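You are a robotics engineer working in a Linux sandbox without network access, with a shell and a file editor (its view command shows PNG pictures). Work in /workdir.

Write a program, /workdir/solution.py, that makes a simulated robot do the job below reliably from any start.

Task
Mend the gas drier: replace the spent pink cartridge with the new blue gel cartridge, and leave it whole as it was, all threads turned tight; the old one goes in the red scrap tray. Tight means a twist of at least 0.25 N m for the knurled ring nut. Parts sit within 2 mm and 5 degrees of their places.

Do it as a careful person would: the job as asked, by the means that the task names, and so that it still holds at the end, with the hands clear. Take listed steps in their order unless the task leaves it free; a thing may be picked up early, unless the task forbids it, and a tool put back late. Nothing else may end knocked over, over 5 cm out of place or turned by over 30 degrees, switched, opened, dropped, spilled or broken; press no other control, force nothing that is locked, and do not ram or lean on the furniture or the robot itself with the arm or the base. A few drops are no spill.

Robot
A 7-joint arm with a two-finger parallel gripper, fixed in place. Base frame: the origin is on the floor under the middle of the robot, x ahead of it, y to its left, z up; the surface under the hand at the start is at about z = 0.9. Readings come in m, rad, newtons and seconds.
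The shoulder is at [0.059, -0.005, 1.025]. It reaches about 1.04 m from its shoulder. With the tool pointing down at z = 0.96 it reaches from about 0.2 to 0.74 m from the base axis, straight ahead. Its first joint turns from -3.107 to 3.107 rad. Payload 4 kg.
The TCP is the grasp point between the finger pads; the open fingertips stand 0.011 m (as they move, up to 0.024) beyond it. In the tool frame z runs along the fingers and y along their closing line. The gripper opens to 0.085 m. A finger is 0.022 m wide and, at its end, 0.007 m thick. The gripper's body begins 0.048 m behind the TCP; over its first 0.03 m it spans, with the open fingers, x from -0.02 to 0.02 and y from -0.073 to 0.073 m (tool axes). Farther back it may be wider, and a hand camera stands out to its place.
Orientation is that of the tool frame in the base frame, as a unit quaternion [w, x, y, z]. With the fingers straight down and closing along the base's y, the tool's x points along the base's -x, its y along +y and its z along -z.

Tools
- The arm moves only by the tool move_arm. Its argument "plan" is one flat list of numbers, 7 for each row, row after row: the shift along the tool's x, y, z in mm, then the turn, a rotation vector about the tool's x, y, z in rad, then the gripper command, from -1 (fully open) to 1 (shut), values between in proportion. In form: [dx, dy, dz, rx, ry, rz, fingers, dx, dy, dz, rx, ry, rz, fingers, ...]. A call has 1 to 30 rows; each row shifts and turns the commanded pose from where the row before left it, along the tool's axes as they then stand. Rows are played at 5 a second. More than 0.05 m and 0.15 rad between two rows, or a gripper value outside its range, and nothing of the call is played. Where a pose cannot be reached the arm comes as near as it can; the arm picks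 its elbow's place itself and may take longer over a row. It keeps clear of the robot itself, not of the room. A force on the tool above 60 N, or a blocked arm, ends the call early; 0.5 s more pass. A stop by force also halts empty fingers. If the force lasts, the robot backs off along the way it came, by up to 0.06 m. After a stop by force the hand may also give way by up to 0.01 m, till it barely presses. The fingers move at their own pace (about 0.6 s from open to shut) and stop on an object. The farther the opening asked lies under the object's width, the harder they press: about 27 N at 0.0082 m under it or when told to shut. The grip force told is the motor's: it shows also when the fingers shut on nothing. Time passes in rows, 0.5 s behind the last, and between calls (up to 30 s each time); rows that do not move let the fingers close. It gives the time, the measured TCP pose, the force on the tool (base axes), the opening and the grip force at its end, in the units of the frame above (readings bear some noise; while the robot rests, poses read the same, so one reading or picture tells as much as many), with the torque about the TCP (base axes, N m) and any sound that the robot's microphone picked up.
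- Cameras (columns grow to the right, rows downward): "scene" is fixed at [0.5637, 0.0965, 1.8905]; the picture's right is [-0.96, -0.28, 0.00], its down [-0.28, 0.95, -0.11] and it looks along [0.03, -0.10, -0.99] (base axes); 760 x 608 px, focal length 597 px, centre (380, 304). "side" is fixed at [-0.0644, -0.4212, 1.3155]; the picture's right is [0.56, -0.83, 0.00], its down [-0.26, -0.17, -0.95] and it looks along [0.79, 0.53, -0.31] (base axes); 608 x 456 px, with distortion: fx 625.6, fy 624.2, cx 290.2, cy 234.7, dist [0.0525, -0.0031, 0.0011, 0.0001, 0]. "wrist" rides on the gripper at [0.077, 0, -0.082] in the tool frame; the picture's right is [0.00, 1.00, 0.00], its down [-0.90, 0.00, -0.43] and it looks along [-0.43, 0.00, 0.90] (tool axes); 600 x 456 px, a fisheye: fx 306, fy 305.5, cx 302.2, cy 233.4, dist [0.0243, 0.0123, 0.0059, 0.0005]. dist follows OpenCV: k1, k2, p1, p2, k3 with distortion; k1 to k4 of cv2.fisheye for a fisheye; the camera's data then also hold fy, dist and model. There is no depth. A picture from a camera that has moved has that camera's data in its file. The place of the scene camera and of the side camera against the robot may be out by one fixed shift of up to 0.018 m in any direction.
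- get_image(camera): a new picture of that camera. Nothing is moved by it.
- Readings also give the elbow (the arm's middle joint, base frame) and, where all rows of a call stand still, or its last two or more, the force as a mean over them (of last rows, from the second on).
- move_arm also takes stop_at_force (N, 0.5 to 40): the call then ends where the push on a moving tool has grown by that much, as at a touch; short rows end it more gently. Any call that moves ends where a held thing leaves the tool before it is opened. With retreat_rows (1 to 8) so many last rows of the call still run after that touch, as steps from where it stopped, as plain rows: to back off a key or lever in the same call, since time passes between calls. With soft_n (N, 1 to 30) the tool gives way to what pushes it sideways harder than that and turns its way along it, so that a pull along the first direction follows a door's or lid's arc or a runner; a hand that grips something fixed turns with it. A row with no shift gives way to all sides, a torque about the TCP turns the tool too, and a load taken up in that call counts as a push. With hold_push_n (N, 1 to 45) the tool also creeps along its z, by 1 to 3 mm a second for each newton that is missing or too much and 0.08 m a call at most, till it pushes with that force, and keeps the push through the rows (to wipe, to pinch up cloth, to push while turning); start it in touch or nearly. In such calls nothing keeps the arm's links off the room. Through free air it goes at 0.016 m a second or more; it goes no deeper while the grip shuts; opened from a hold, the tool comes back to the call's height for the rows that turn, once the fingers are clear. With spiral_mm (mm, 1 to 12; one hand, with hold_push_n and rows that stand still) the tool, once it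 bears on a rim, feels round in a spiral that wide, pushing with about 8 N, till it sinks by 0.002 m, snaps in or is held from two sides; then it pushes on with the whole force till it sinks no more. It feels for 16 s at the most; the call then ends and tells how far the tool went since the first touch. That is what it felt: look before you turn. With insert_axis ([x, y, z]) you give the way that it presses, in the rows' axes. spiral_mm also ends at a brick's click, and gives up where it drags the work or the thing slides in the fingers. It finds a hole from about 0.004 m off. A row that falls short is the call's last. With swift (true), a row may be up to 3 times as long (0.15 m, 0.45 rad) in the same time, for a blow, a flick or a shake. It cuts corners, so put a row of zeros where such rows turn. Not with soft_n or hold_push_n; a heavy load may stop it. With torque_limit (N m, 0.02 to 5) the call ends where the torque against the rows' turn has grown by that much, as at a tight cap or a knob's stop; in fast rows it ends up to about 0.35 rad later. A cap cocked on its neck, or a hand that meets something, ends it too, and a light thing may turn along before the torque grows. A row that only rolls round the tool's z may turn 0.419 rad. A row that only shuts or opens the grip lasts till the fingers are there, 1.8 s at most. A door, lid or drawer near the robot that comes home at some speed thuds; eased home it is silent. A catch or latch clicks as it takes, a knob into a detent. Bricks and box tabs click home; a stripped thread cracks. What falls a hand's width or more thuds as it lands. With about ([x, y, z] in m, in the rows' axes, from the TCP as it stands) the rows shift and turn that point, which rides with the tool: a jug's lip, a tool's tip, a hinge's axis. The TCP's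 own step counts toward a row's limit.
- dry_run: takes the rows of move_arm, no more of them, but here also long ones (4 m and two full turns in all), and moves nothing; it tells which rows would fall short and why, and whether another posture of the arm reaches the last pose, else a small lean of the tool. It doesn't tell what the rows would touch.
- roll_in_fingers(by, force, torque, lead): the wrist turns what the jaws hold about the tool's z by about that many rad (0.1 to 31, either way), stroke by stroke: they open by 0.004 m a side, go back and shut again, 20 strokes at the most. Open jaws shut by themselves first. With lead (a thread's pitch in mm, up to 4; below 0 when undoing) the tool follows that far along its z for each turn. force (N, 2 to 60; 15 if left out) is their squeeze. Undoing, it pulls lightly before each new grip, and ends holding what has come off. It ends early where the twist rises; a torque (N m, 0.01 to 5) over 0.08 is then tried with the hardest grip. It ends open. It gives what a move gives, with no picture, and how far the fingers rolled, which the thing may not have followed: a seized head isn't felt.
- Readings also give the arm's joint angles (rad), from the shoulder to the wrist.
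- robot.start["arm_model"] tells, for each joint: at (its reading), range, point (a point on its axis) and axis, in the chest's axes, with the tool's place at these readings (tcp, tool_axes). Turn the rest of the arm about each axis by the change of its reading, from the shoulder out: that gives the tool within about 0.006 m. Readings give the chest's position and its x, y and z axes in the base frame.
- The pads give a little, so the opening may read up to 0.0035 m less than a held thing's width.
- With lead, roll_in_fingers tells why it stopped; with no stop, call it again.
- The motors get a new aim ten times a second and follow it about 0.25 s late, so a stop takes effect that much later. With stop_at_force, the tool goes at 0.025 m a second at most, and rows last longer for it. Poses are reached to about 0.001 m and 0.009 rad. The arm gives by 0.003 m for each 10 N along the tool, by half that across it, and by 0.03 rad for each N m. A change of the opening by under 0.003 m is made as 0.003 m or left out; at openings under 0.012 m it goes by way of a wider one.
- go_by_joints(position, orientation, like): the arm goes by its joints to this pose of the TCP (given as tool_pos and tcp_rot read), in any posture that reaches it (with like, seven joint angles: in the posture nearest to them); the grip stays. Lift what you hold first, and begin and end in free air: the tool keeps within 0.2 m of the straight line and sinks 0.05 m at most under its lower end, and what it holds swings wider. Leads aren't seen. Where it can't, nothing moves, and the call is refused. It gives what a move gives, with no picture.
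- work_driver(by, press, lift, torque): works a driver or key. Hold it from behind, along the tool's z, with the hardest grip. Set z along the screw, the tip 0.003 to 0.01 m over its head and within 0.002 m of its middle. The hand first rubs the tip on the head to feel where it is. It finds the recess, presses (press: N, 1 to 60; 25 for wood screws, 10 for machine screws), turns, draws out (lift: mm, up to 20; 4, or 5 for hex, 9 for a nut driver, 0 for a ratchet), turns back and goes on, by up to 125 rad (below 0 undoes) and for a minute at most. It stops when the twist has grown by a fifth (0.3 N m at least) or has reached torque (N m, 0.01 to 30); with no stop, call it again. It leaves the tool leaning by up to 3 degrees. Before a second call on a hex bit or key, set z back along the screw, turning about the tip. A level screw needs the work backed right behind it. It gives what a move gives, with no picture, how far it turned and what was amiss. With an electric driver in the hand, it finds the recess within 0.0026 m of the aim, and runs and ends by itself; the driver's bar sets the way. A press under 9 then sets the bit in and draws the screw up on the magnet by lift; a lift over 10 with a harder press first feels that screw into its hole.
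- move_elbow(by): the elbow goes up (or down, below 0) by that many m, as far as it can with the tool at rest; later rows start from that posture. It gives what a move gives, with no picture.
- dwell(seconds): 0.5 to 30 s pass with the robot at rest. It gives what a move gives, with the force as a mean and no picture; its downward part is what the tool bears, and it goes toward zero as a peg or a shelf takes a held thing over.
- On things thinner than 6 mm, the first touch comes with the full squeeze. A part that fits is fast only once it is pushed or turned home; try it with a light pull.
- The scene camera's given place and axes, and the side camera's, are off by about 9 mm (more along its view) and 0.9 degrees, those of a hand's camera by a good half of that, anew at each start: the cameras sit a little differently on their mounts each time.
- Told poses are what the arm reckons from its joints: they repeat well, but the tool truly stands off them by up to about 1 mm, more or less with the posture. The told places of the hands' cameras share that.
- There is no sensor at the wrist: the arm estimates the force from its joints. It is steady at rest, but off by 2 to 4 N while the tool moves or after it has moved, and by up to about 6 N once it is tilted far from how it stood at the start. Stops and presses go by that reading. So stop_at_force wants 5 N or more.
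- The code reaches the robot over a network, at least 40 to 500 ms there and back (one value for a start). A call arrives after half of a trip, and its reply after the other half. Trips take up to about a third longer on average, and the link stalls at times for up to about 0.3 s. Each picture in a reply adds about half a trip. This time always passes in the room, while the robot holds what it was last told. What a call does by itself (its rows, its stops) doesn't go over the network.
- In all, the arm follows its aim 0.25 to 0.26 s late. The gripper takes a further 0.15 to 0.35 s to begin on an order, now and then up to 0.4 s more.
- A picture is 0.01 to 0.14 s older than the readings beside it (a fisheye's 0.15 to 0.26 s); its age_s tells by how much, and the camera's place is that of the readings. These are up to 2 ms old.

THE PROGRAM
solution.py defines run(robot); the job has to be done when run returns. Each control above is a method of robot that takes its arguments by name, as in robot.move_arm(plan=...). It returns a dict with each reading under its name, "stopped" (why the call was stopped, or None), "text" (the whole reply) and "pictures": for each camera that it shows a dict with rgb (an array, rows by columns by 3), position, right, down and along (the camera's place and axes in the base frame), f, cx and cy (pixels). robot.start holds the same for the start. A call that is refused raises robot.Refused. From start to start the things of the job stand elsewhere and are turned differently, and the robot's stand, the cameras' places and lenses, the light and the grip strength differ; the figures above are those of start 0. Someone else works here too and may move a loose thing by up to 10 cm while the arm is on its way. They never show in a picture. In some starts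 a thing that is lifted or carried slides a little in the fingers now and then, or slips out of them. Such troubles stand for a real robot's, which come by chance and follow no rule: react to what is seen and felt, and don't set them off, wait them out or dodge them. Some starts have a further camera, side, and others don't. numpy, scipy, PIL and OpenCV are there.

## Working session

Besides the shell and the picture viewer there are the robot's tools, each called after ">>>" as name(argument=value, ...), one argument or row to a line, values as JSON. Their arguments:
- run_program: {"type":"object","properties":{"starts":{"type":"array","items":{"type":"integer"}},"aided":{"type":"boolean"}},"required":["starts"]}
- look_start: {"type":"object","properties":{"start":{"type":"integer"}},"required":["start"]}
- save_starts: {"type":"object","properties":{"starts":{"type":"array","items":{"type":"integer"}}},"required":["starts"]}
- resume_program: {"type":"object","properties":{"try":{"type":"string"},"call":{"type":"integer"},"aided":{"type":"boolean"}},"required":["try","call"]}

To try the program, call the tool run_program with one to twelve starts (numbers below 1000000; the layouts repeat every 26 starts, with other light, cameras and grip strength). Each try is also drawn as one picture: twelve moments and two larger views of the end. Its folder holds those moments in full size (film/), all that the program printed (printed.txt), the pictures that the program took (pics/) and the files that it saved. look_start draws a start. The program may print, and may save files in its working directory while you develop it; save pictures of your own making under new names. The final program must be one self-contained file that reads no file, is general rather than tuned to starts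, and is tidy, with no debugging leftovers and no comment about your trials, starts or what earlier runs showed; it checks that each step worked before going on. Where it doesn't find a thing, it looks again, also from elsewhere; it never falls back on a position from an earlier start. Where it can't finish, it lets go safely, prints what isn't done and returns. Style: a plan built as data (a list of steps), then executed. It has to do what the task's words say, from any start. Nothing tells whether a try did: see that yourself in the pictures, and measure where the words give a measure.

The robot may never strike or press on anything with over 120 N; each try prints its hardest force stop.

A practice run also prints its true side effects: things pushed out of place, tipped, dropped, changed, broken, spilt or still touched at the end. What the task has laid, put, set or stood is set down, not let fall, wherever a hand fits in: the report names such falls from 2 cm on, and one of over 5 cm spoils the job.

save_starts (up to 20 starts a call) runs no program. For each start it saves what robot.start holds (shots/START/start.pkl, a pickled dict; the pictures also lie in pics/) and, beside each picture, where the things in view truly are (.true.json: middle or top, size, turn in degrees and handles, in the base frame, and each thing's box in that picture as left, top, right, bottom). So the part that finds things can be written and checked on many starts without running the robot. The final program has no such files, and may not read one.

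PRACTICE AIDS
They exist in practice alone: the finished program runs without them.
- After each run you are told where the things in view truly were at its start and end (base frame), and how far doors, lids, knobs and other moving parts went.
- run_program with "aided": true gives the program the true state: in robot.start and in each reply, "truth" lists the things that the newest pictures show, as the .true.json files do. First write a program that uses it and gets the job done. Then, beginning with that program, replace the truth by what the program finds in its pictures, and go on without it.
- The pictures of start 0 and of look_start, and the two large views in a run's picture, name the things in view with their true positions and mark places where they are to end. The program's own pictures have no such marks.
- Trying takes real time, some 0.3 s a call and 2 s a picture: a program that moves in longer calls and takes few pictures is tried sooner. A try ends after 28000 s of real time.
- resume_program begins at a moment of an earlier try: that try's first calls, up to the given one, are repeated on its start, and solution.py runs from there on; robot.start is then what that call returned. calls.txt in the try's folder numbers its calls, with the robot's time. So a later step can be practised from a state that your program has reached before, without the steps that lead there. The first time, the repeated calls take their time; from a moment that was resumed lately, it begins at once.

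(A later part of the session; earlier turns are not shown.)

```bash
cd /workdir; python3 -c "
import pickle, json, numpy as np
for i in range(26):
    d=pickle.load(open(f'shots/{i}/start.pkl','rb'))
    T={}
    for c in d['pictures']:
        for t in json.load(open(f'shots/{i}/pics/000_{c}.true.json'))['things']: T[t['name']]=t
    g=lambda n:(T[n].get('centre') or T[n]['top']) if n in T else None
    print(i,'tool',d['tool_pos'],d['tcp_rot'],list(d['pictures']))
    print('    nut',g('knurled ring nut'),'baseyaw',T['gas drier base']['yaw'],'blue',g('blue gel cartridge'),'tray',g('scrap'),T['scrap']['yaw'], 'sizes',[T[n]['size'] for n in ('knurled ring nut','guard bell','dust cap','blue gel cartridge','scrap')] if i<3 or 1 else '', set(T)-{'knurled ring nut','guard bell','dust cap','blue gel cartridge','scrap','gas drier base','spent pink cartridge'})
    print('    scene',d['pictures']['scene']['position'],d['pictures']['scene']['f'],d['pictures']['scene']['rgb'].shape,d['pictures']['scene'].get('model'),'wrist',d['pictures']['wrist']['f'],d['pictures']['wrist']['rgb'].shape,d['pictures']['wrist'].get('model'), np.round(d['pictures']['wrist']['position']-np.array(d['tool_pos']),4), d['chest position'])
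"
```

```text
0 tool [0.3758, -0.2009, 1.1632] [0.0, 0.0, 1.0, 0.0] ['scene', 'wrist', 'side']
    nut [0.588, -0.016, 0.948] baseyaw -90.0 blue [0.553, -0.29, 0.942] tray [0.658, 0.242, 0.904] -108.0 sizes [[0.058, 0.058, 0.024], [0.048, 0.048, 0.09], [0.035, 0.035, 0.018], [0.03, 0.03, 0.085], [0.154, 0.114]] set()
    scene [0.5637 0.0965 1.8905] 596.7 (608, 760, 3) None wrist 306.0 (456, 600, 3) fisheye [-0.0765 -0.0006  0.0818] [0.0, -0.0, 1.0248]
1 tool [0.0201, -0.3751, 1.1636] [0.0, -0.001, 1.0, 0.0] ['scene', 'wrist', 'side']
    nut [0.464, -0.433, 0.948] baseyaw -162.0 blue [0.318, -0.636, 0.942] tray [0.703, -0.195, 0.904] -132.0 sizes [[0.058, 0.058, 0.024], [0.048, 0.048, 0.09], [0.035, 0.035, 0.018], [0.03, 0.03, 0.085], [0.154, 0.114]] set()
    scene [0.5027 0.0067 1.8845] 619.5 (608, 760, 3) None wrist 306.0 (456, 600, 3) fisheye [-0.079   0.0002  0.0805] [-0.0, -0.0001, 1.0249]
2 tool [0.376, 0.007, 1.1631] [0.0, 0.0, 1.0, 0.0] ['scene', 'wrist', 'side']
    nut [0.521, -0.102, 0.948] baseyaw -107.0 blue [0.681, -0.169, 0.942] tray [0.692, 0.147, 0.904] -85.0 sizes [[0.058, 0.058, 0.024], [0.048, 0.048, 0.09], [0.035, 0.035, 0.018], [0.03, 0.03, 0.085], [0.154, 0.114]] {'red scrap tray'}
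    scene [0.34   0.1407 1.8366] 835.2 (608, 760, 3) None wrist 306.0 (456, 600, 3) fisheye [-0.0764  0.0008  0.0818] [0.0001, 0.0001, 1.0248]
3 tool [0.3749, -0.2666, 1.1642] [0.001, 0.0, 1.0, -0.001] ['scene', 'wrist', 'side']
    nut [0.622, -0.266, 0.948] baseyaw -104.0 blue [0.507, -0.39, 0.942] tray [0.749, 0.033, 0.904] -96.0 sizes [[0.058, 0.058, 0.024], [0.048, 0.048, 0.09], [0.035, 0.035, 0.018], [0.03, 0.03, 0.085], [0.154, 0.114]] set()
    scene [ 0.3565 -0.0886  1.8765] 737.7 (608, 760, 3) None wrist 306.0 (456, 600, 3) fisheye [-0.0776  0.0002  0.0816] [-0.0, -0.0001, 1.0247]
4 tool [0.3744, 0.0413, 1.2158] [0.001, 0.0, 1.0, 0.001] ['scene', 'wrist', 'side']
    nut [0.63, -0.008, 0.948] baseyaw -25.0 blue [0.686, -0.282, 0.942] tray [0.784, 0.267, 0.904] -110.0 sizes [[0.058, 0.058, 0.024], [0.048, 0.048, 0.09], [0.035, 0.035, 0.018], [0.03, 0.03, 0.085], [0.154, 0.114]] set()
    scene [0.5426 0.2221 1.8601] 577.4 (608, 760, 3) None wrist 306.0 (456, 600, 3) fisheye [-0.0779 -0.0004  0.0816] [0.0002, 0.0, 1.0248]
5 tool [0.3764, 0.0038, 1.189] [0.001, 0.001, 1.0, 0.0] ['scene', 'wrist', 'side']
    nut [0.471, 0.046, 0.948] baseyaw -61.0 blue [0.642, -0.111, 0.942] tray [0.683, 0.239, 0.904] -84.0 sizes [[0.058, 0.058, 0.024], [0.048, 0.048, 0.09], [0.035, 0.035, 0.018], [0.03, 0.03, 0.085], [0.154, 0.114]] set()
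    scene [0.2341 0.3822 2.1447] 835.2 (608, 760, 3) None wrist 306.0 (456, 600, 3) fisheye [-0.0764  0.0005  0.0816] [-0.0, 0.0, 1.0248]
6 tool [0.3508, 0.1355, 1.2672] [0.0, 0.001, 1.0, 0.0] ['scene', 'wrist', 'side']
    nut [0.562, -0.14, 0.948] baseyaw -88.0 blue [0.641, -0.328, 0.942] tray [0.702, 0.116, 0.904] -70.0 sizes [[0.058, 0.058, 0.024], [0.048, 0.048, 0.09], [0.035, 0.035, 0.018], [0.03, 0.03, 0.085], [0.154, 0.114]] set()
    scene [0.2943 0.133  2.1745] 835.2 (608, 760, 3) None wrist 306.0 (456, 600, 3) fisheye [-0.0766  0.0006  0.081 ] [0.0001, -0.0, 1.0246]
7 tool [0.27, 0.2614, 1.2614] [0.0, -0.001, 1.0, 0.0] ['scene', 'wrist', 'side']
    nut [0.627, 0.228, 0.948] baseyaw -67.0 blue [0.694, 0.051, 0.942] tray [0.461, 0.535, 0.904] -50.0 sizes [[0.058, 0.058, 0.024], [0.048, 0.048, 0.09], [0.035, 0.035, 0.018], [0.03, 0.03, 0.085], [0.154, 0.114]] set()
    scene [0.372  0.3842 1.901 ] 640.1 (608, 760, 3) None wrist 306.0 (456, 600, 3) fisheye [-0.0775 -0.0006  0.082 ] [0.0001, -0.0001, 1.0247]
8 tool [0.3713, -0.0605, 1.1636] [0.0, 0.0, 1.0, -0.001] ['scene', 'wrist', 'side']
    nut [0.535, -0.162, 0.948] baseyaw -89.0 blue [0.641, -0.313, 0.942] tray [0.729, -0.036, 0.904] -89.0 sizes [[0.058, 0.058, 0.024], [0.048, 0.048, 0.09], [0.035, 0.035, 0.018], [0.03, 0.03, 0.085], [0.154, 0.114]] {'red scrap tray'}
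    scene [ 0.284  -0.0935  2.1888] 835.2 (608, 760, 3) None wrist 306.0 (456, 600, 3) fisheye [-0.0768 -0.0004  0.0819] [0.0001, 0.0001, 1.0248]
9 tool [0.3765, -0.264, 1.187] [0.0, -0.001, 1.0, 0.0] ['scene', 'wrist', 'side']
    nut [0.535, -0.129, 0.948] baseyaw -87.0 blue [0.567, -0.311, 0.942] tray [0.57, 0.136, 0.904] -65.0 sizes [[0.058, 0.058, 0.024], [0.048, 0.048, 0.09], [0.035, 0.035, 0.018], [0.03, 0.03, 0.085], [0.154, 0.114]] set()
    scene [ 0.4582 -0.0302  1.9068] 523.4 (608, 760, 3) None wrist 306.0 (456, 600, 3) fisheye [-0.0779  0.0001  0.0818] [0.0, 0.0, 1.0247]
10 tool [0.3587, -0.1137, 1.1633] [-0.001, 0.001, 1.0, 0.0] ['scene', 'wrist', 'side']
    nut [0.548, -0.204, 0.948] baseyaw -43.0 blue [0.652, -0.346, 0.942] tray [0.624, 0.082, 0.904] -103.0 sizes [[0.058, 0.058, 0.024], [0.048, 0.048, 0.09], [0.035, 0.035, 0.018], [0.03, 0.03, 0.085], [0.154, 0.114]] {'red scrap tray'}
    scene [ 0.2327 -0.3451  2.1305] 835.2 (608, 760, 3) None wrist 306.0 (456, 600, 3) fisheye [-0.0772  0.0004  0.0814] [0.0, 0.0002, 1.0249]
11 tool [0.3298, -0.1814, 1.2002] [0.001, 0.0, 1.0, 0.0] ['scene', 'wrist', 'side']
    nut [0.586, -0.279, 0.948] baseyaw -122.0 blue [0.695, -0.431, 0.942] tray [0.621, 0.098, 0.904] -97.0 sizes [[0.058, 0.058, 0.024], [0.048, 0.048, 0.09], [0.035, 0.035, 0.018], [0.03, 0.03, 0.085], [0.154, 0.114]] set()
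    scene [0.4844 0.0732 1.8428] 535.6 (608, 760, 3) None wrist 306.0 (456, 600, 3) fisheye [-0.0775  0.0003  0.0818] [-0.0001, -0.0001, 1.0248]
12 tool [0.2327, -0.2959, 1.1636] [0.0, -0.001, 1.0, -0.001] ['scene', 'wrist', 'side']
    nut [0.484, -0.384, 0.948] baseyaw -161.0 blue [0.381, -0.56, 0.942] tray [0.674, -0.205, 0.904] -108.0 sizes [[0.058, 0.058, 0.024], [0.048, 0.048, 0.09], [0.035, 0.035, 0.018], [0.03, 0.03, 0.085], [0.154, 0.114]] set()
    scene [0.425  0.0301 2.178 ] 835.2 (608, 760, 3) None wrist 306.0 (456, 600, 3) fisheye [-0.0768  0.0011  0.0819] [0.0, -0.0002, 1.0247]
13 tool [0.3765, -0.0002, 1.1633] [0.0, 0.001, 1.0, 0.0] ['scene', 'wrist', 'side']
    nut [0.581, -0.165, 0.948] baseyaw -92.0 blue [0.563, -0.341, 0.942] tray [0.546, 0.12, 0.904] -83.0 sizes [[0.058, 0.058, 0.024], [0.048, 0.048, 0.09], [0.035, 0.035, 0.018], [0.03, 0.03, 0.085], [0.154, 0.114]] {'red scrap tray'}
    scene [ 0.458  -0.0294  1.9356] 666.1 (608, 760, 3) None wrist 306.0 (456, 600, 3) fisheye [-0.0768 -0.0004  0.0817] [0.0001, -0.0002, 1.0248]
14 tool [0.3641, 0.0978, 1.1635] [0.001, 0.002, 1.0, 0.002] ['scene', 'wrist', 'side']
    nut [0.63, -0.13, 0.948] baseyaw -19.0 blue [0.71, -0.337, 0.942] tray [0.658, 0.142, 0.904] -58.0 sizes [[0.058, 0.058, 0.024], [0.048, 0.048, 0.09], [0.035, 0.035, 0.018], [0.03, 0.03, 0.085], [0.154, 0.114]] {'red scrap tray'}
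    scene [ 0.3    -0.1395  1.8186] 821.5 (608, 760, 3) None wrist 306.0 (456, 600, 3) fisheye [-0.0773 -0.0002  0.0816] [0.0001, 0.0001, 1.0248]
15 tool [0.3403, -0.1604, 1.2395] [0.0, 0.0, 1.0, 0.0] ['scene', 'wrist', 'side']
    nut [0.305, -0.366, 0.948] baseyaw -158.0 blue [0.349, -0.583, 0.942] tray [0.574, -0.275, 0.904] -119.0 sizes [[0.058, 0.058, 0.024], [0.048, 0.048, 0.09], [0.035, 0.035, 0.018], [0.03, 0.03, 0.085], [0.154, 0.114]] {'red scrap tray'}
    scene [-0.067  -0.507   2.1933] 835.2 (608, 760, 3) None wrist 306.0 (456, 600, 3) fisheye [-0.0763 -0.0001  0.0815] [0.0001, -0.0002, 1.0249]
16 tool [0.3634, 0.0998, 1.1881] [0.001, 0.002, 1.0, 0.0] ['scene', 'wrist', 'side']
    nut [0.674, -0.181, 0.948] baseyaw -80.0 blue [0.477, -0.125, 0.942] tray [0.56, 0.096, 0.904] -63.0 sizes [[0.058, 0.058, 0.024], [0.048, 0.048, 0.09], [0.035, 0.035, 0.018], [0.03, 0.03, 0.085], [0.154, 0.114]] {'red scrap tray'}
    scene [ 0.2106 -0.2066  2.271 ] 835.2 (608, 760, 3) None wrist 306.0 (456, 600, 3) fisheye [-0.0772  0.0005  0.0815] [-0.0, -0.0, 1.0248]
17 tool [0.373, -0.0512, 1.1632] [0.001, 0.0, 1.0, 0.0] ['scene', 'wrist', 'side']
    nut [0.596, -0.131, 0.948] baseyaw -95.0 blue [0.5, -0.279, 0.942] tray [0.77, 0.137, 0.904] -110.0 sizes [[0.058, 0.058, 0.024], [0.048, 0.048, 0.09], [0.035, 0.035, 0.018], [0.03, 0.03, 0.085], [0.154, 0.114]] set()
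    scene [0.4524 0.238  1.8416] 787.7 (608, 760, 3) None wrist 306.0 (456, 600, 3) fisheye [-0.0764 -0.0001  0.0817] [-0.0001, -0.0, 1.0248]
18 tool [0.3631, -0.2822, 1.1986] [0.0, 0.0, 1.0, 0.0] ['scene', 'wrist', 'side']
    nut [0.499, 0.024, 0.948] baseyaw -115.0 blue [0.812, 0.012, 0.942] tray [0.582, 0.316, 0.904] -112.0 sizes [[0.058, 0.058, 0.024], [0.048, 0.048, 0.09], [0.035, 0.035, 0.018], [0.03, 0.03, 0.085], [0.154, 0.114]] set()
    scene [ 0.4434 -0.1573  1.9117] 698.5 (608, 760, 3) None wrist 306.0 (456, 600, 3) fisheye [-0.0757  0.0003  0.0807] [0.0001, 0.0001, 1.0248]
19 tool [0.3698, 0.0687, 1.163] [0.0, -0.001, 1.0, 0.0] ['scene', 'wrist', 'side']
    nut [0.529, 0.304, 0.948] baseyaw 24.0 blue [0.726, 0.177, 0.942] tray [0.577, 0.563, 0.904] -20.0 sizes [[0.058, 0.058, 0.024], [0.048, 0.048, 0.09], [0.035, 0.035, 0.018], [0.03, 0.03, 0.085], [0.154, 0.114]] set()
    scene [0.5288 0.1671 1.9113] 584.4 (608, 760, 3) None wrist 306.0 (456, 600, 3) fisheye [-0.0764 -0.0008  0.082 ] [-0.0001, -0.0, 1.0249]
20 tool [0.2119, -0.3108, 1.1637] [0.001, 0.001, 1.0, 0.0] ['scene', 'wrist', 'side']
    nut [0.503, -0.172, 0.948] baseyaw -136.0 blue [0.659, -0.338, 0.942] tray [0.649, 0.114, 0.904] -97.0 sizes [[0.058, 0.058, 0.024], [0.048, 0.048, 0.09], [0.035, 0.035, 0.018], [0.03, 0.03, 0.085], [0.154, 0.114]] set()
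    scene [0.3541 0.0187 1.9553] 686.5 (608, 760, 3) None wrist 306.0 (456, 600, 3) fisheye [-0.0773 -0.0004  0.0817] [-0.0, 0.0003, 1.0248]
21 tool [0.369, -0.0749, 1.1636] [0.001, -0.002, 1.0, 0.0] ['scene', 'wrist', 'side']
    nut [0.623, -0.089, 0.948] baseyaw -146.0 blue [0.721, -0.366, 0.942] tray [0.557, 0.159, 0.904] -58.0 sizes [[0.058, 0.058, 0.024], [0.048, 0.048, 0.09], [0.035, 0.035, 0.018], [0.03, 0.03, 0.085], [0.154, 0.114]] {'red scrap tray'}
    scene [ 0.3535 -0.3557  2.2322] 835.2 (608, 760, 3) None wrist 306.0 (456, 600, 3) fisheye [-0.0764 -0.0008  0.082 ] [-0.0, 0.0, 1.0248]
22 tool [0.3751, -0.0217, 1.1899] [-0.001, 0.001, 1.0, 0.0] ['scene', 'wrist', 'side']
    nut [0.587, -0.076, 0.948] baseyaw -92.0 blue [0.732, 0.077, 0.942] tray [0.601, 0.198, 0.904] -123.0 sizes [[0.058, 0.058, 0.024], [0.048, 0.048, 0.09], [0.035, 0.035, 0.018], [0.03, 0.03, 0.085], [0.154, 0.114]] {'red scrap tray'}
    scene [0.4803 0.2601 1.8849] 611.4 (608, 760, 3) None wrist 306.0 (456, 600, 3) fisheye [-0.076  -0.0001  0.0817] [-0.0001, -0.0, 1.0247]
23 tool [0.3725, 0.0504, 1.1635] [-0.001, 0.001, 1.0, 0.0] ['scene', 'wrist', 'side']
    nut [0.621, -0.042, 0.948] baseyaw -119.0 blue [0.585, -0.194, 0.942] tray [0.693, 0.22, 0.904] -108.0 sizes [[0.058, 0.058, 0.024], [0.048, 0.048, 0.09], [0.035, 0.035, 0.018], [0.03, 0.03, 0.085], [0.154, 0.114]] {'red scrap tray'}
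    scene [0.3942 0.0578 1.8956] 751.7 (608, 760, 3) None wrist 306.0 (456, 600, 3) fisheye [-0.0767 -0.0006  0.0818] [0.0001, 0.0, 1.025]
24 tool [0.3744, 0.0366, 1.1634] [0.0, 0.0, 1.0, 0.0] ['scene', 'wrist', 'side']
    nut [0.682, -0.133, 0.948] baseyaw -88.0 blue [0.546, -0.36, 0.942] tray [0.565, 0.115, 0.904] -119.0 sizes [[0.058, 0.058, 0.024], [0.048, 0.048, 0.09], [0.035, 0.035, 0.018], [0.03, 0.03, 0.085], [0.154, 0.114]] {'red scrap tray'}
    scene [ 0.5021 -0.0691  1.9511] 640.4 (608, 760, 3) None wrist 306.0 (456, 600, 3) fisheye [-0.077  -0.0004  0.0816] [-0.0001, -0.0001, 1.0248]
25 tool [0.3594, 0.2726, 1.2158] [0.001, 0.0, 1.0, 0.0] ['scene', 'wrist', 'side']
    nut [0.577, -0.104, 0.948] baseyaw -16.0 blue [0.631, -0.309, 0.942] tray [0.685, 0.206, 0.904] -98.0 sizes [[0.058, 0.058, 0.024], [0.048, 0.048, 0.09], [0.035, 0.035, 0.018], [0.03, 0.03, 0.085], [0.154, 0.114]] set()
    scene [0.3626 0.0463 1.8729] 713.5 (608, 760, 3) None wrist 306.0 (456, 600, 3) fisheye [-0.0768  0.0005  0.0817] [-0.0, -0.0001, 1.0249]
```

```bash
cd /workdir; python3 -c "
import cv2, numpy as np
ims=[cv2.resize(cv2.imread(f'shots/{i}/pics/000_side.png'),(500,375),interpolation=cv2.INTER_AREA) for i in range(1,17)]
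cv2.imwrite('v/c.png',np.vstack([np.hstack(ims[i:i+4]) for i in (0,4,8,12)]))
"
cat > solution.py <<'EOF'
import numpy as np, time, os, sys
from scipy.spatial.transform import Rotation as Rot
def rot(q): return Rot.from_quat([q[1],q[2],q[3],q[0]])
class A:
    def __init__(s, robot):
        s.r=robot; s.last=robot.start; s.g=-1
        s.p=np.array(s.last['tool_pos']); s.R=rot(s.last['tcp_rot'])
    def go(s,p,R,g=None,step=0.04,**kw):
        if g is not None: s.g=g
        p=np.array(p,float)
        rv=(s.R.inv()*R).as_rotvec()
        n=int(max(1,np.ceil(np.linalg.norm(p-s.p)/step),np.ceil(np.linalg.norm(rv)/0.14)))
        rows=[];Rc=s.R
        for i in range(n):
            rows.append(list(Rc.inv().apply((p-s.p)/n)*1000)+list(rv/n)+[s.g]); Rc=Rc*Rot.from_rotvec(rv/n)
        for i in range(0,n,30):
            t=time.time()
            s.last=s.r.move_arm(plan=[float(x) for r in rows[i:i+30] for x in r],**kw)
            print('real',round(time.time()-t,2),list(s.last.get('pictures',{})), s.last['text'].replace('\n',' | '))
        s.p=p;s.R=R
def down(yaw): return Rot.from_euler('z',yaw)*Rot.from_quat([0,1,0,0])
def run(robot):
    print(os.getcwd(), sys.version, [k for k in dir(robot) if k[0]!='_'])
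    T={t['name']:t for t in robot.start['truth']}
    c=np.array(T['knurled ring nut']['centre'])
    a=A(robot)
    a.go([c[0],c[1],1.16],down(0))
    print(a.last.keys())
    t=time.time();r=robot.get_image(camera='wrist');print(time.time()-t,r.keys(),r['text'])
    a.go([c[0],c[1],1.07],down(0))
    robot.get_image(camera='wrist');robot.get_image(camera='side')
    a.go([c[0],c[1],1.07],down(1.57))
    robot.get_image(camera='wrist');robot.get_image(camera='side')
    a.go([c[0],c[1],1.07],down(-1.0))
    robot.get_image(camera='wrist');robot.get_image(camera='side')
    a.go([c[0],c[1],1.07],down(0))
    a.go([c[0],c[1],0.96],down(0),step=0.004,stop_at_force=6)
    robot.get_image(camera='wrist');robot.get_image(camera='side')
    r=robot.move_arm(plan=[0,0,-30,0,0,0,-1]*3)
    print(r['text'])
EOF
```

```text
(no output)
```

View /workdir/v/c.png

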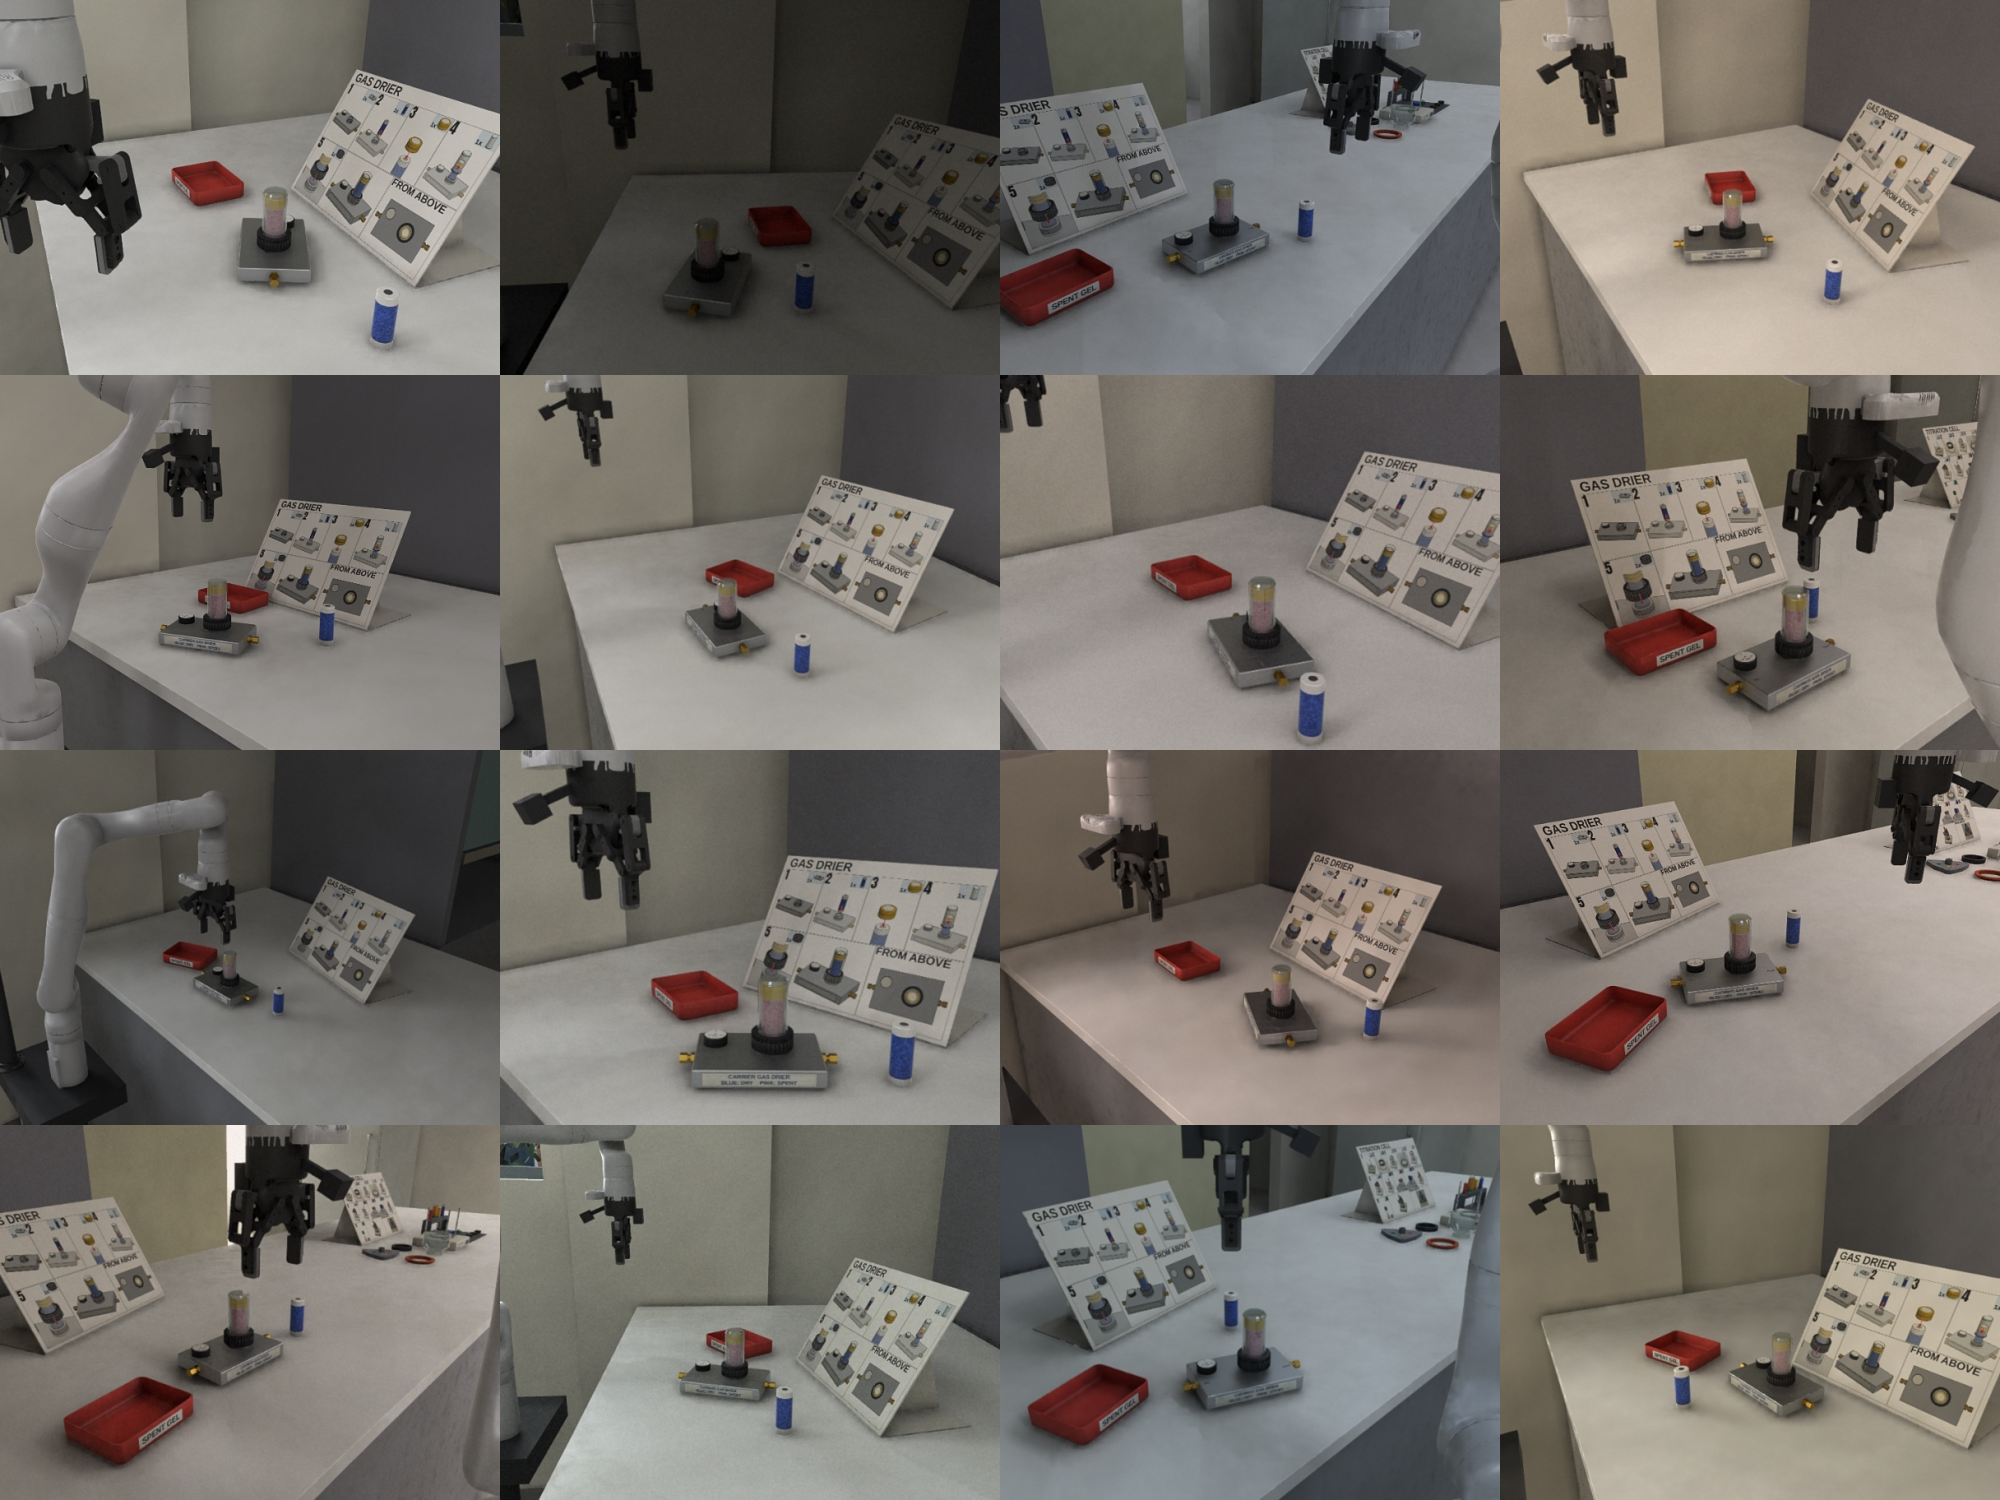

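>>> run_program(
  starts=[0],
  aided=true,
)

```text
start 0: the program ran to its end; ended at 22 s after 16 calls; force stops 0; side effects: none; picture: runs/003_start0/film.png
truly, at the start (base frame, m): gas drier base middle [0.588, 0.004, 0.926], turned -90.0 degrees; blue gel cartridge middle [0.553, -0.29, 0.942], turned -1.0 degrees; dust cap middle [0.588, -0.016, 1.02], turned -90.0 degrees; guard bell middle [0.588, -0.016, 0.993], turned -90.0 degrees; knurled ring nut middle [0.588, -0.016, 0.948], turned -90.0 degrees; spent pink cartridge middle [0.588, -0.016, 0.978], turned -90.0 degrees; scrap top [0.658, 0.242, 0.904], turned -108.0 degrees
truly, at the end (base frame, m): gas drier base middle [0.588, 0.004, 0.926], turned -90.0 degrees; blue gel cartridge middle [0.553, -0.29, 0.942], turned -1.0 degrees; dust cap middle [0.588, -0.016, 1.02], turned -90.0 degrees; guard bell middle [0.588, -0.016, 0.993], turned -90.0 degrees; knurled ring nut middle [0.588, -0.016, 0.948], turned -90.0 degrees; spent pink cartridge middle [0.588, -0.016, 0.978], turned -90.0 degrees; scrap top [0.658, 0.242, 0.904], turned -108.0 degrees; red scrap tray middle [0.658, 0.242, 0.917], turned -108.0 degrees; leaflet middle [0.916, -0.036, 1.033], turned -99.0 degrees
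 [-0.5, 0.4, 1.9] | wrist_torque: [-0.04, -0.07, -0.04] | opening: 0.0851 | grip_force: 0.1 | joint angles: [0.003, 0.532, 0.07, 1.063, -0.035, 1.548, -1.515] | elbow: [0.2739, -0.0051, 1.3871] | joints allow a turn about the tool's z of: [1.745, -5.061] | chest position: [0.0, -0.0, 1.0248] | chest axes: [[1.0, 0.0, 0.0], [0.0, 1.0, 0.0001], [0.0, -0.0001, 1.0]]
real 4.47 [] t: 13.0 | tool_pos: [0.5878, -0.0162, 1.0694] | tcp_rot: [0.002, 0.328, 0.945, -0.001] | wrist_force: [1.9, 1.2, 0.9] | wrist_torque: [-0.13, 0.32, 0.06] | opening: 0.0851 | grip_force: 0.1 | joint angles: [0.538, 1.025, 1.876, 1.1, -1.171, 2.049, -3.061] | elbow: [0.3789, 0.174, 1.2379] | out of reach, approached as far as the arm can: row 17 (row 17: joint 6, 7 at its end (1 is at the shoulder); short by 0.001 m and 0.07 rad) | joints allow a turn about the tool's z of: [0.0, -6.283] | chest position: [0.0, -0.0, 1.0248] | chest axes: [[1.0, 0.0, 0.0], [0.0, 1.0, 0.0], [0.0, 0.0, 1.0]]
real 2.76 [] t: 15.3 | tool_pos: [0.5872, -0.0165, 1.0698] | tcp_rot: [0.002, -0.166, 0.986, -0.001] | wrist_force: [0.4, 0.0, 1.7] | wrist_torque: [0.04, 0.01, -0.04] | opening: 0.0851 | grip_force: 0.1 | joint angles: [0.55, 0.808, 1.447, 1.101, -0.831, 1.801, -2.215] | elbow: [0.329, 0.1518, 1.3111] | joints allow a turn about the tool's z of: [0.873, -5.76] | chest position: [0.0, -0.0, 1.0248] | chest axes: [[1.0, 0.0, 0.0], [0.0, 1.0, 0.0], [0.0, 0.0, 1.0]]
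real 7.04 [] t: 20.6 | tool_pos: [0.5883, -0.0159, 0.9896] | tcp_rot: [0.002, -0.165, 0.986, -0.001] | wrist_force: [0.0, -0.8, 1.8] | wrist_torque: [0.25, -0.01, 0.11] | opening: 0.0851 | grip_force: 0.1 | joint angles: [0.597, 0.885, 1.421, 1.302, -0.874, 1.623, -2.138] | elbow: [0.3391, 0.176, 1.2858] | joints allow a turn about the tool's z of: [1.047, -6.283] | chest position: [0.0, -0.0, 1.0248] | chest axes: [[1.0, 0.0, 0.0], [0.0, 1.0, 0.0], [0.0, 0.0, 1.0]] | stopped in row 23: the force on the tool changed by as much as was asked; the commanded pose now lies on the row's line, as far along as the tool got
t: 21.9
tool_pos: [0.5872, -0.0165, 1.0799]
tcp_rot: [0.002, -0.164, 0.986, -0.001]
wrist_force: [0.9, 0.3, -0.2]
wrist_torque: [0.0, 0.12, -0.08]
opening: 0.0851
grip_force: 0.1
joint angles: [0.538, 0.789, 1.424, 1.072, -0.812, 1.813, -2.239]
elbow: [0.3261, 0.1459, 1.3171]
joints allow a turn about the tool's z of: [0.873, -5.76]
chest position: [0.0, -0.0, 1.0248]
chest axes: [[1.0, 0.0, 0.0], [0.0, 1.0, 0.0], [0.0, 0.0, 1.0]]
```

```bash
cd /workdir; ls -R runs/003_start0; cat runs/003_start0/calls.txt | cut -c1-200; head -c 3500 runs/003_start0/printed.txt
```

```text
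runs/003_start0:
calls.txt
film
film.png
pics
printed.txt
solution.py

runs/003_start0/film:
00_0s.png
01_0s.png
02_5s.png
03_5s.png
04_5s.png
05_13s.png
06_13s.png
07_21s.png
08_21s.png
09_21s.png
10_22s.png
11_22s.png

runs/003_start0/pics:
000_scene.json
000_scene.png
000_side.json
000_side.png
000_wrist.json
000_wrist.png
002_wrist.json
002_wrist.png
004_wrist.json
004_wrist.png
005_side.json
005_side.png
008_wrist.json
008_wrist.png
009_side.json
009_side.png
012_wrist.json
012_wrist.png
013_side.json
013_side.png
017_wrist.json
017_wrist.png
018_side.json
018_side.png
1 2.9 s move_arm
2 3.0 s get_image
3 4.9 s move_arm
4 5.0 s get_image
5 5.1 s get_image
6 8.2 s move_arm
7 8.3 s get_image
8 8.4 s get_image
9 13.0 s move_arm
10 13.1 s get_image
11 13.2 s get_image
12 15.3 s move_arm
13 20.6 s move_arm
14 20.6 s get_image
15 20.7 s get_image
16 21.9 s move_arm
/workdir/runs/003_start0 3.13.15 (main, Aug  5 2026, 12:25:43) [GCC 15.3.0] ['Refused', 'start']
real 2.38 [] t: 2.9 | tool_pos: [0.5882, -0.0172, 1.1611] | tcp_rot: [0.0, 0.0, 1.0, 0.0] | wrist_force: [-1.1, 1.7, -0.2] | wrist_torque: [-0.23, -0.07, -0.02] | opening: 0.0851 | grip_force: 0.1 | joint angles: [0.113, 0.576, 0.386, 0.712, -0.218, 1.88, -2.995] | elbow: [0.2899, 0.0201, 1.376] | joints allow a turn about the tool's z of: [0.175, -6.283] | chest position: [0.0, -0.0, 1.0248] | chest axes: [[1.0, 0.0, 0.0], [0.0, 1.0, 0.0], [0.0, 0.0, 1.0]]
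dict_keys(['stopped', 'text', 't', 'tool_pos', 'tcp_rot', 'wrist_force', 'wrist_torque', 'opening', 'grip_force', 'joint angles', 'elbow', "joints allow a turn about the tool's z of", 'chest position', 'chest axes', 'truth', 'pictures'])
1.659034252166748 dict_keys(['stopped', 'text', 'taken', 'truth', 'pictures']) taken
real 2.08 [] t: 4.9 | tool_pos: [0.5882, -0.0165, 1.07] | tcp_rot: [0.0, 0.0, 1.0, 0.0] | wrist_force: [0.5, 1.0, -0.4] | wrist_torque: [-0.12, 0.11, 0.04] | opening: 0.0851 | grip_force: 0.2 | joint angles: [0.168, 0.543, 0.389, 1.072, -0.197, 1.56, -2.971] | elbow: [0.277, 0.031, 1.384] | joints allow a turn about the tool's z of: [0.175, -6.283] | chest position: [0.0, -0.0, 1.0248] | chest axes: [[1.0, 0.0, 0.0], [0.0, 1.0, 0.0], [0.0, 0.0, 1.0]]
real 3.89 [] t: 8.2 | tool_pos: [0.5883, -0.0163, 1.0697] | tcp_rot: [0.0, -0.706, 0.708, 0.0] | wrist_force: [-0.5, 0.4, 1.9] | wrist_torque: [-0.04, -0.07, -0.04] | opening: 0.0851 | grip_force: 0.1 | joint angles: [0.003, 0.532, 0.07, 1.063, -0.035, 1.548, -1.515] | elbow: [0.2739, -0.0051, 1.3871] | joints allow a turn about the tool's z of: [1.745, -5.061] | chest position: [0.0, -0.0, 1.0248] | chest axes: [[1.0, 0.0, 0.0], [0.0, 1.0, 0.0001], [0.0, -0.0001, 1.0]]
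real 4.47 [] t: 13.0 | tool_pos: [0.5878, -0.0162, 1.0694] | tcp_rot: [0.002, 0.328, 0.945, -0.001] | wrist_force: [1.9, 1.2, 0.9] | wrist_torque: [-0.13, 0.32, 0.06] | opening: 0.0851 | grip_force: 0.1 | joint angles: [0.538, 1.025, 1.876, 1.1, -1.171, 2.049, -3.061] | elbow: [0.3789, 0.174, 1.2379] | out of reach, approached as far as the arm can: row 17 (row 17: joint 6, 7 at its end (1 is at the shoulder); short by 0.001 m and 0.07 rad) | joints allow a turn about the tool's z of: [0.0, -6.283] | chest position: [0.0, -0.0, 1.0248] | chest axes: [[1.0, 0.0, 0.0], [0.0, 1.0, 0.0], [0.0, 0.0, 1.0]]
real 2.76 [] t: 15.3 | tool_pos: [0.5872, -0.0165, 1.0698] | tcp_rot: [0.002, -0.166, 0.986, -0.001] | wrist_force: [0.4, 0.0, 1.7] | wrist_torque: [0.04, 0.01, -0.04] | opening: 0.0851 | grip_force: 0.1 | joint angles: [0.55, 0.808, 1.447, 1.101, -0.831, 1.801, -2.215] | elbow: [0.329, 0.1518, 1.3111] | joints allow a turn about the tool's z of: [0.873, -5.76] | chest position: [0.0, -0.0, 1.0248] | chest axes: [[1.0, 0.0, 0.0], [0.0, 1.0, 0.0], [0.0, 0.0, 1.0]]
real 7.04 [] t: 20.6 | tool_pos: [0.5883, -0.0159, 0.9896] | tcp_rot: [0.002, -0.165, 0.986, -0.001] | wrist_force: [0.0, -0.8, 1.8] | wrist_torque: [0.25, -0.01, 0.11] | opening: 0.0851 | grip_force: 0.1 | joint angles: [0.597, 0.885, 1.421, 1.302, -0.874, 1.623, -2.138] | elbow: [0.3391, 0.176, 1.2858] | joints allow a turn about the tool's z of: [1.047, -6.283] | chest position: [0.0, -0.0, 1.0248] | chest axes: [[1.0, 0.0, 0.0], [0.0, 1.0, 0.0], [0.0, 0.0, 1.0]] | stopped in row 23: the force on the tool changed by as much as was asked; the commanded pose now lies on the row's line, as far along as th
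```

View /workdir/runs/003_start0/film.png

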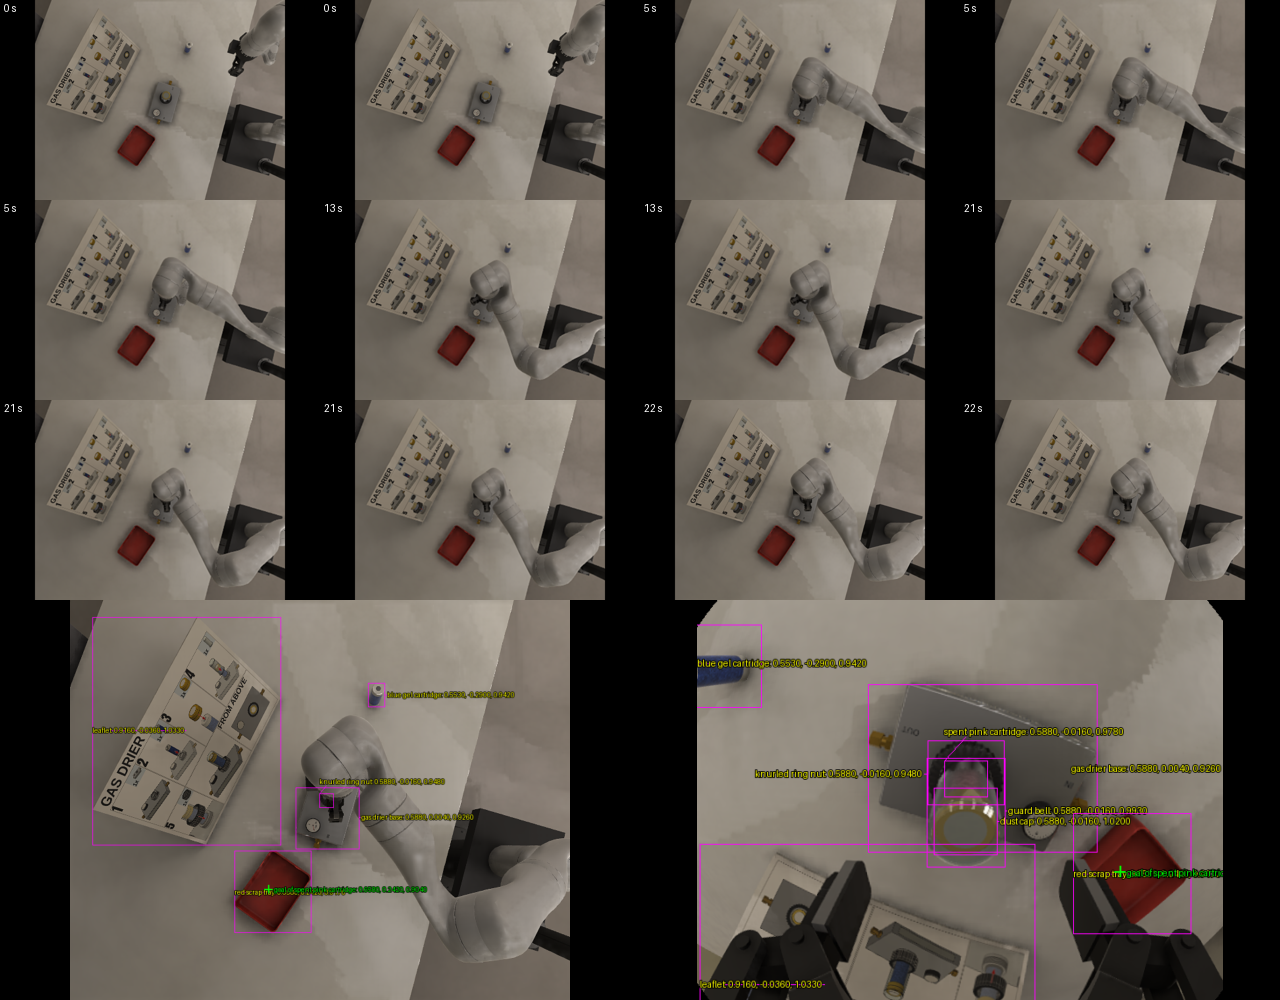

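```bash
cd /workdir; python3 -c "
import cv2, numpy as np
d='runs/003_start0/pics/'
ims=[cv2.imread(d+n+'.png') for n in ('002_wrist','004_wrist','008_wrist','017_wrist')]
cv2.imwrite('v/a.png',cv2.resize(np.vstack([np.hstack(ims[:2]),np.hstack(ims[2:])]),None,fx=1.5,fy=1.5,interpolation=cv2.INTER_CUBIC))
ims=[cv2.imread(d+n+'.png')[20:400,180:460] for n in ('005_side','009_side','018_side')]
cv2.imwrite('v/b.png',cv2.resize(np.hstack(ims),None,fx=2.3,fy=2.3,interpolation=cv2.INTER_CUBIC))
"
```

```text
(no output)
```

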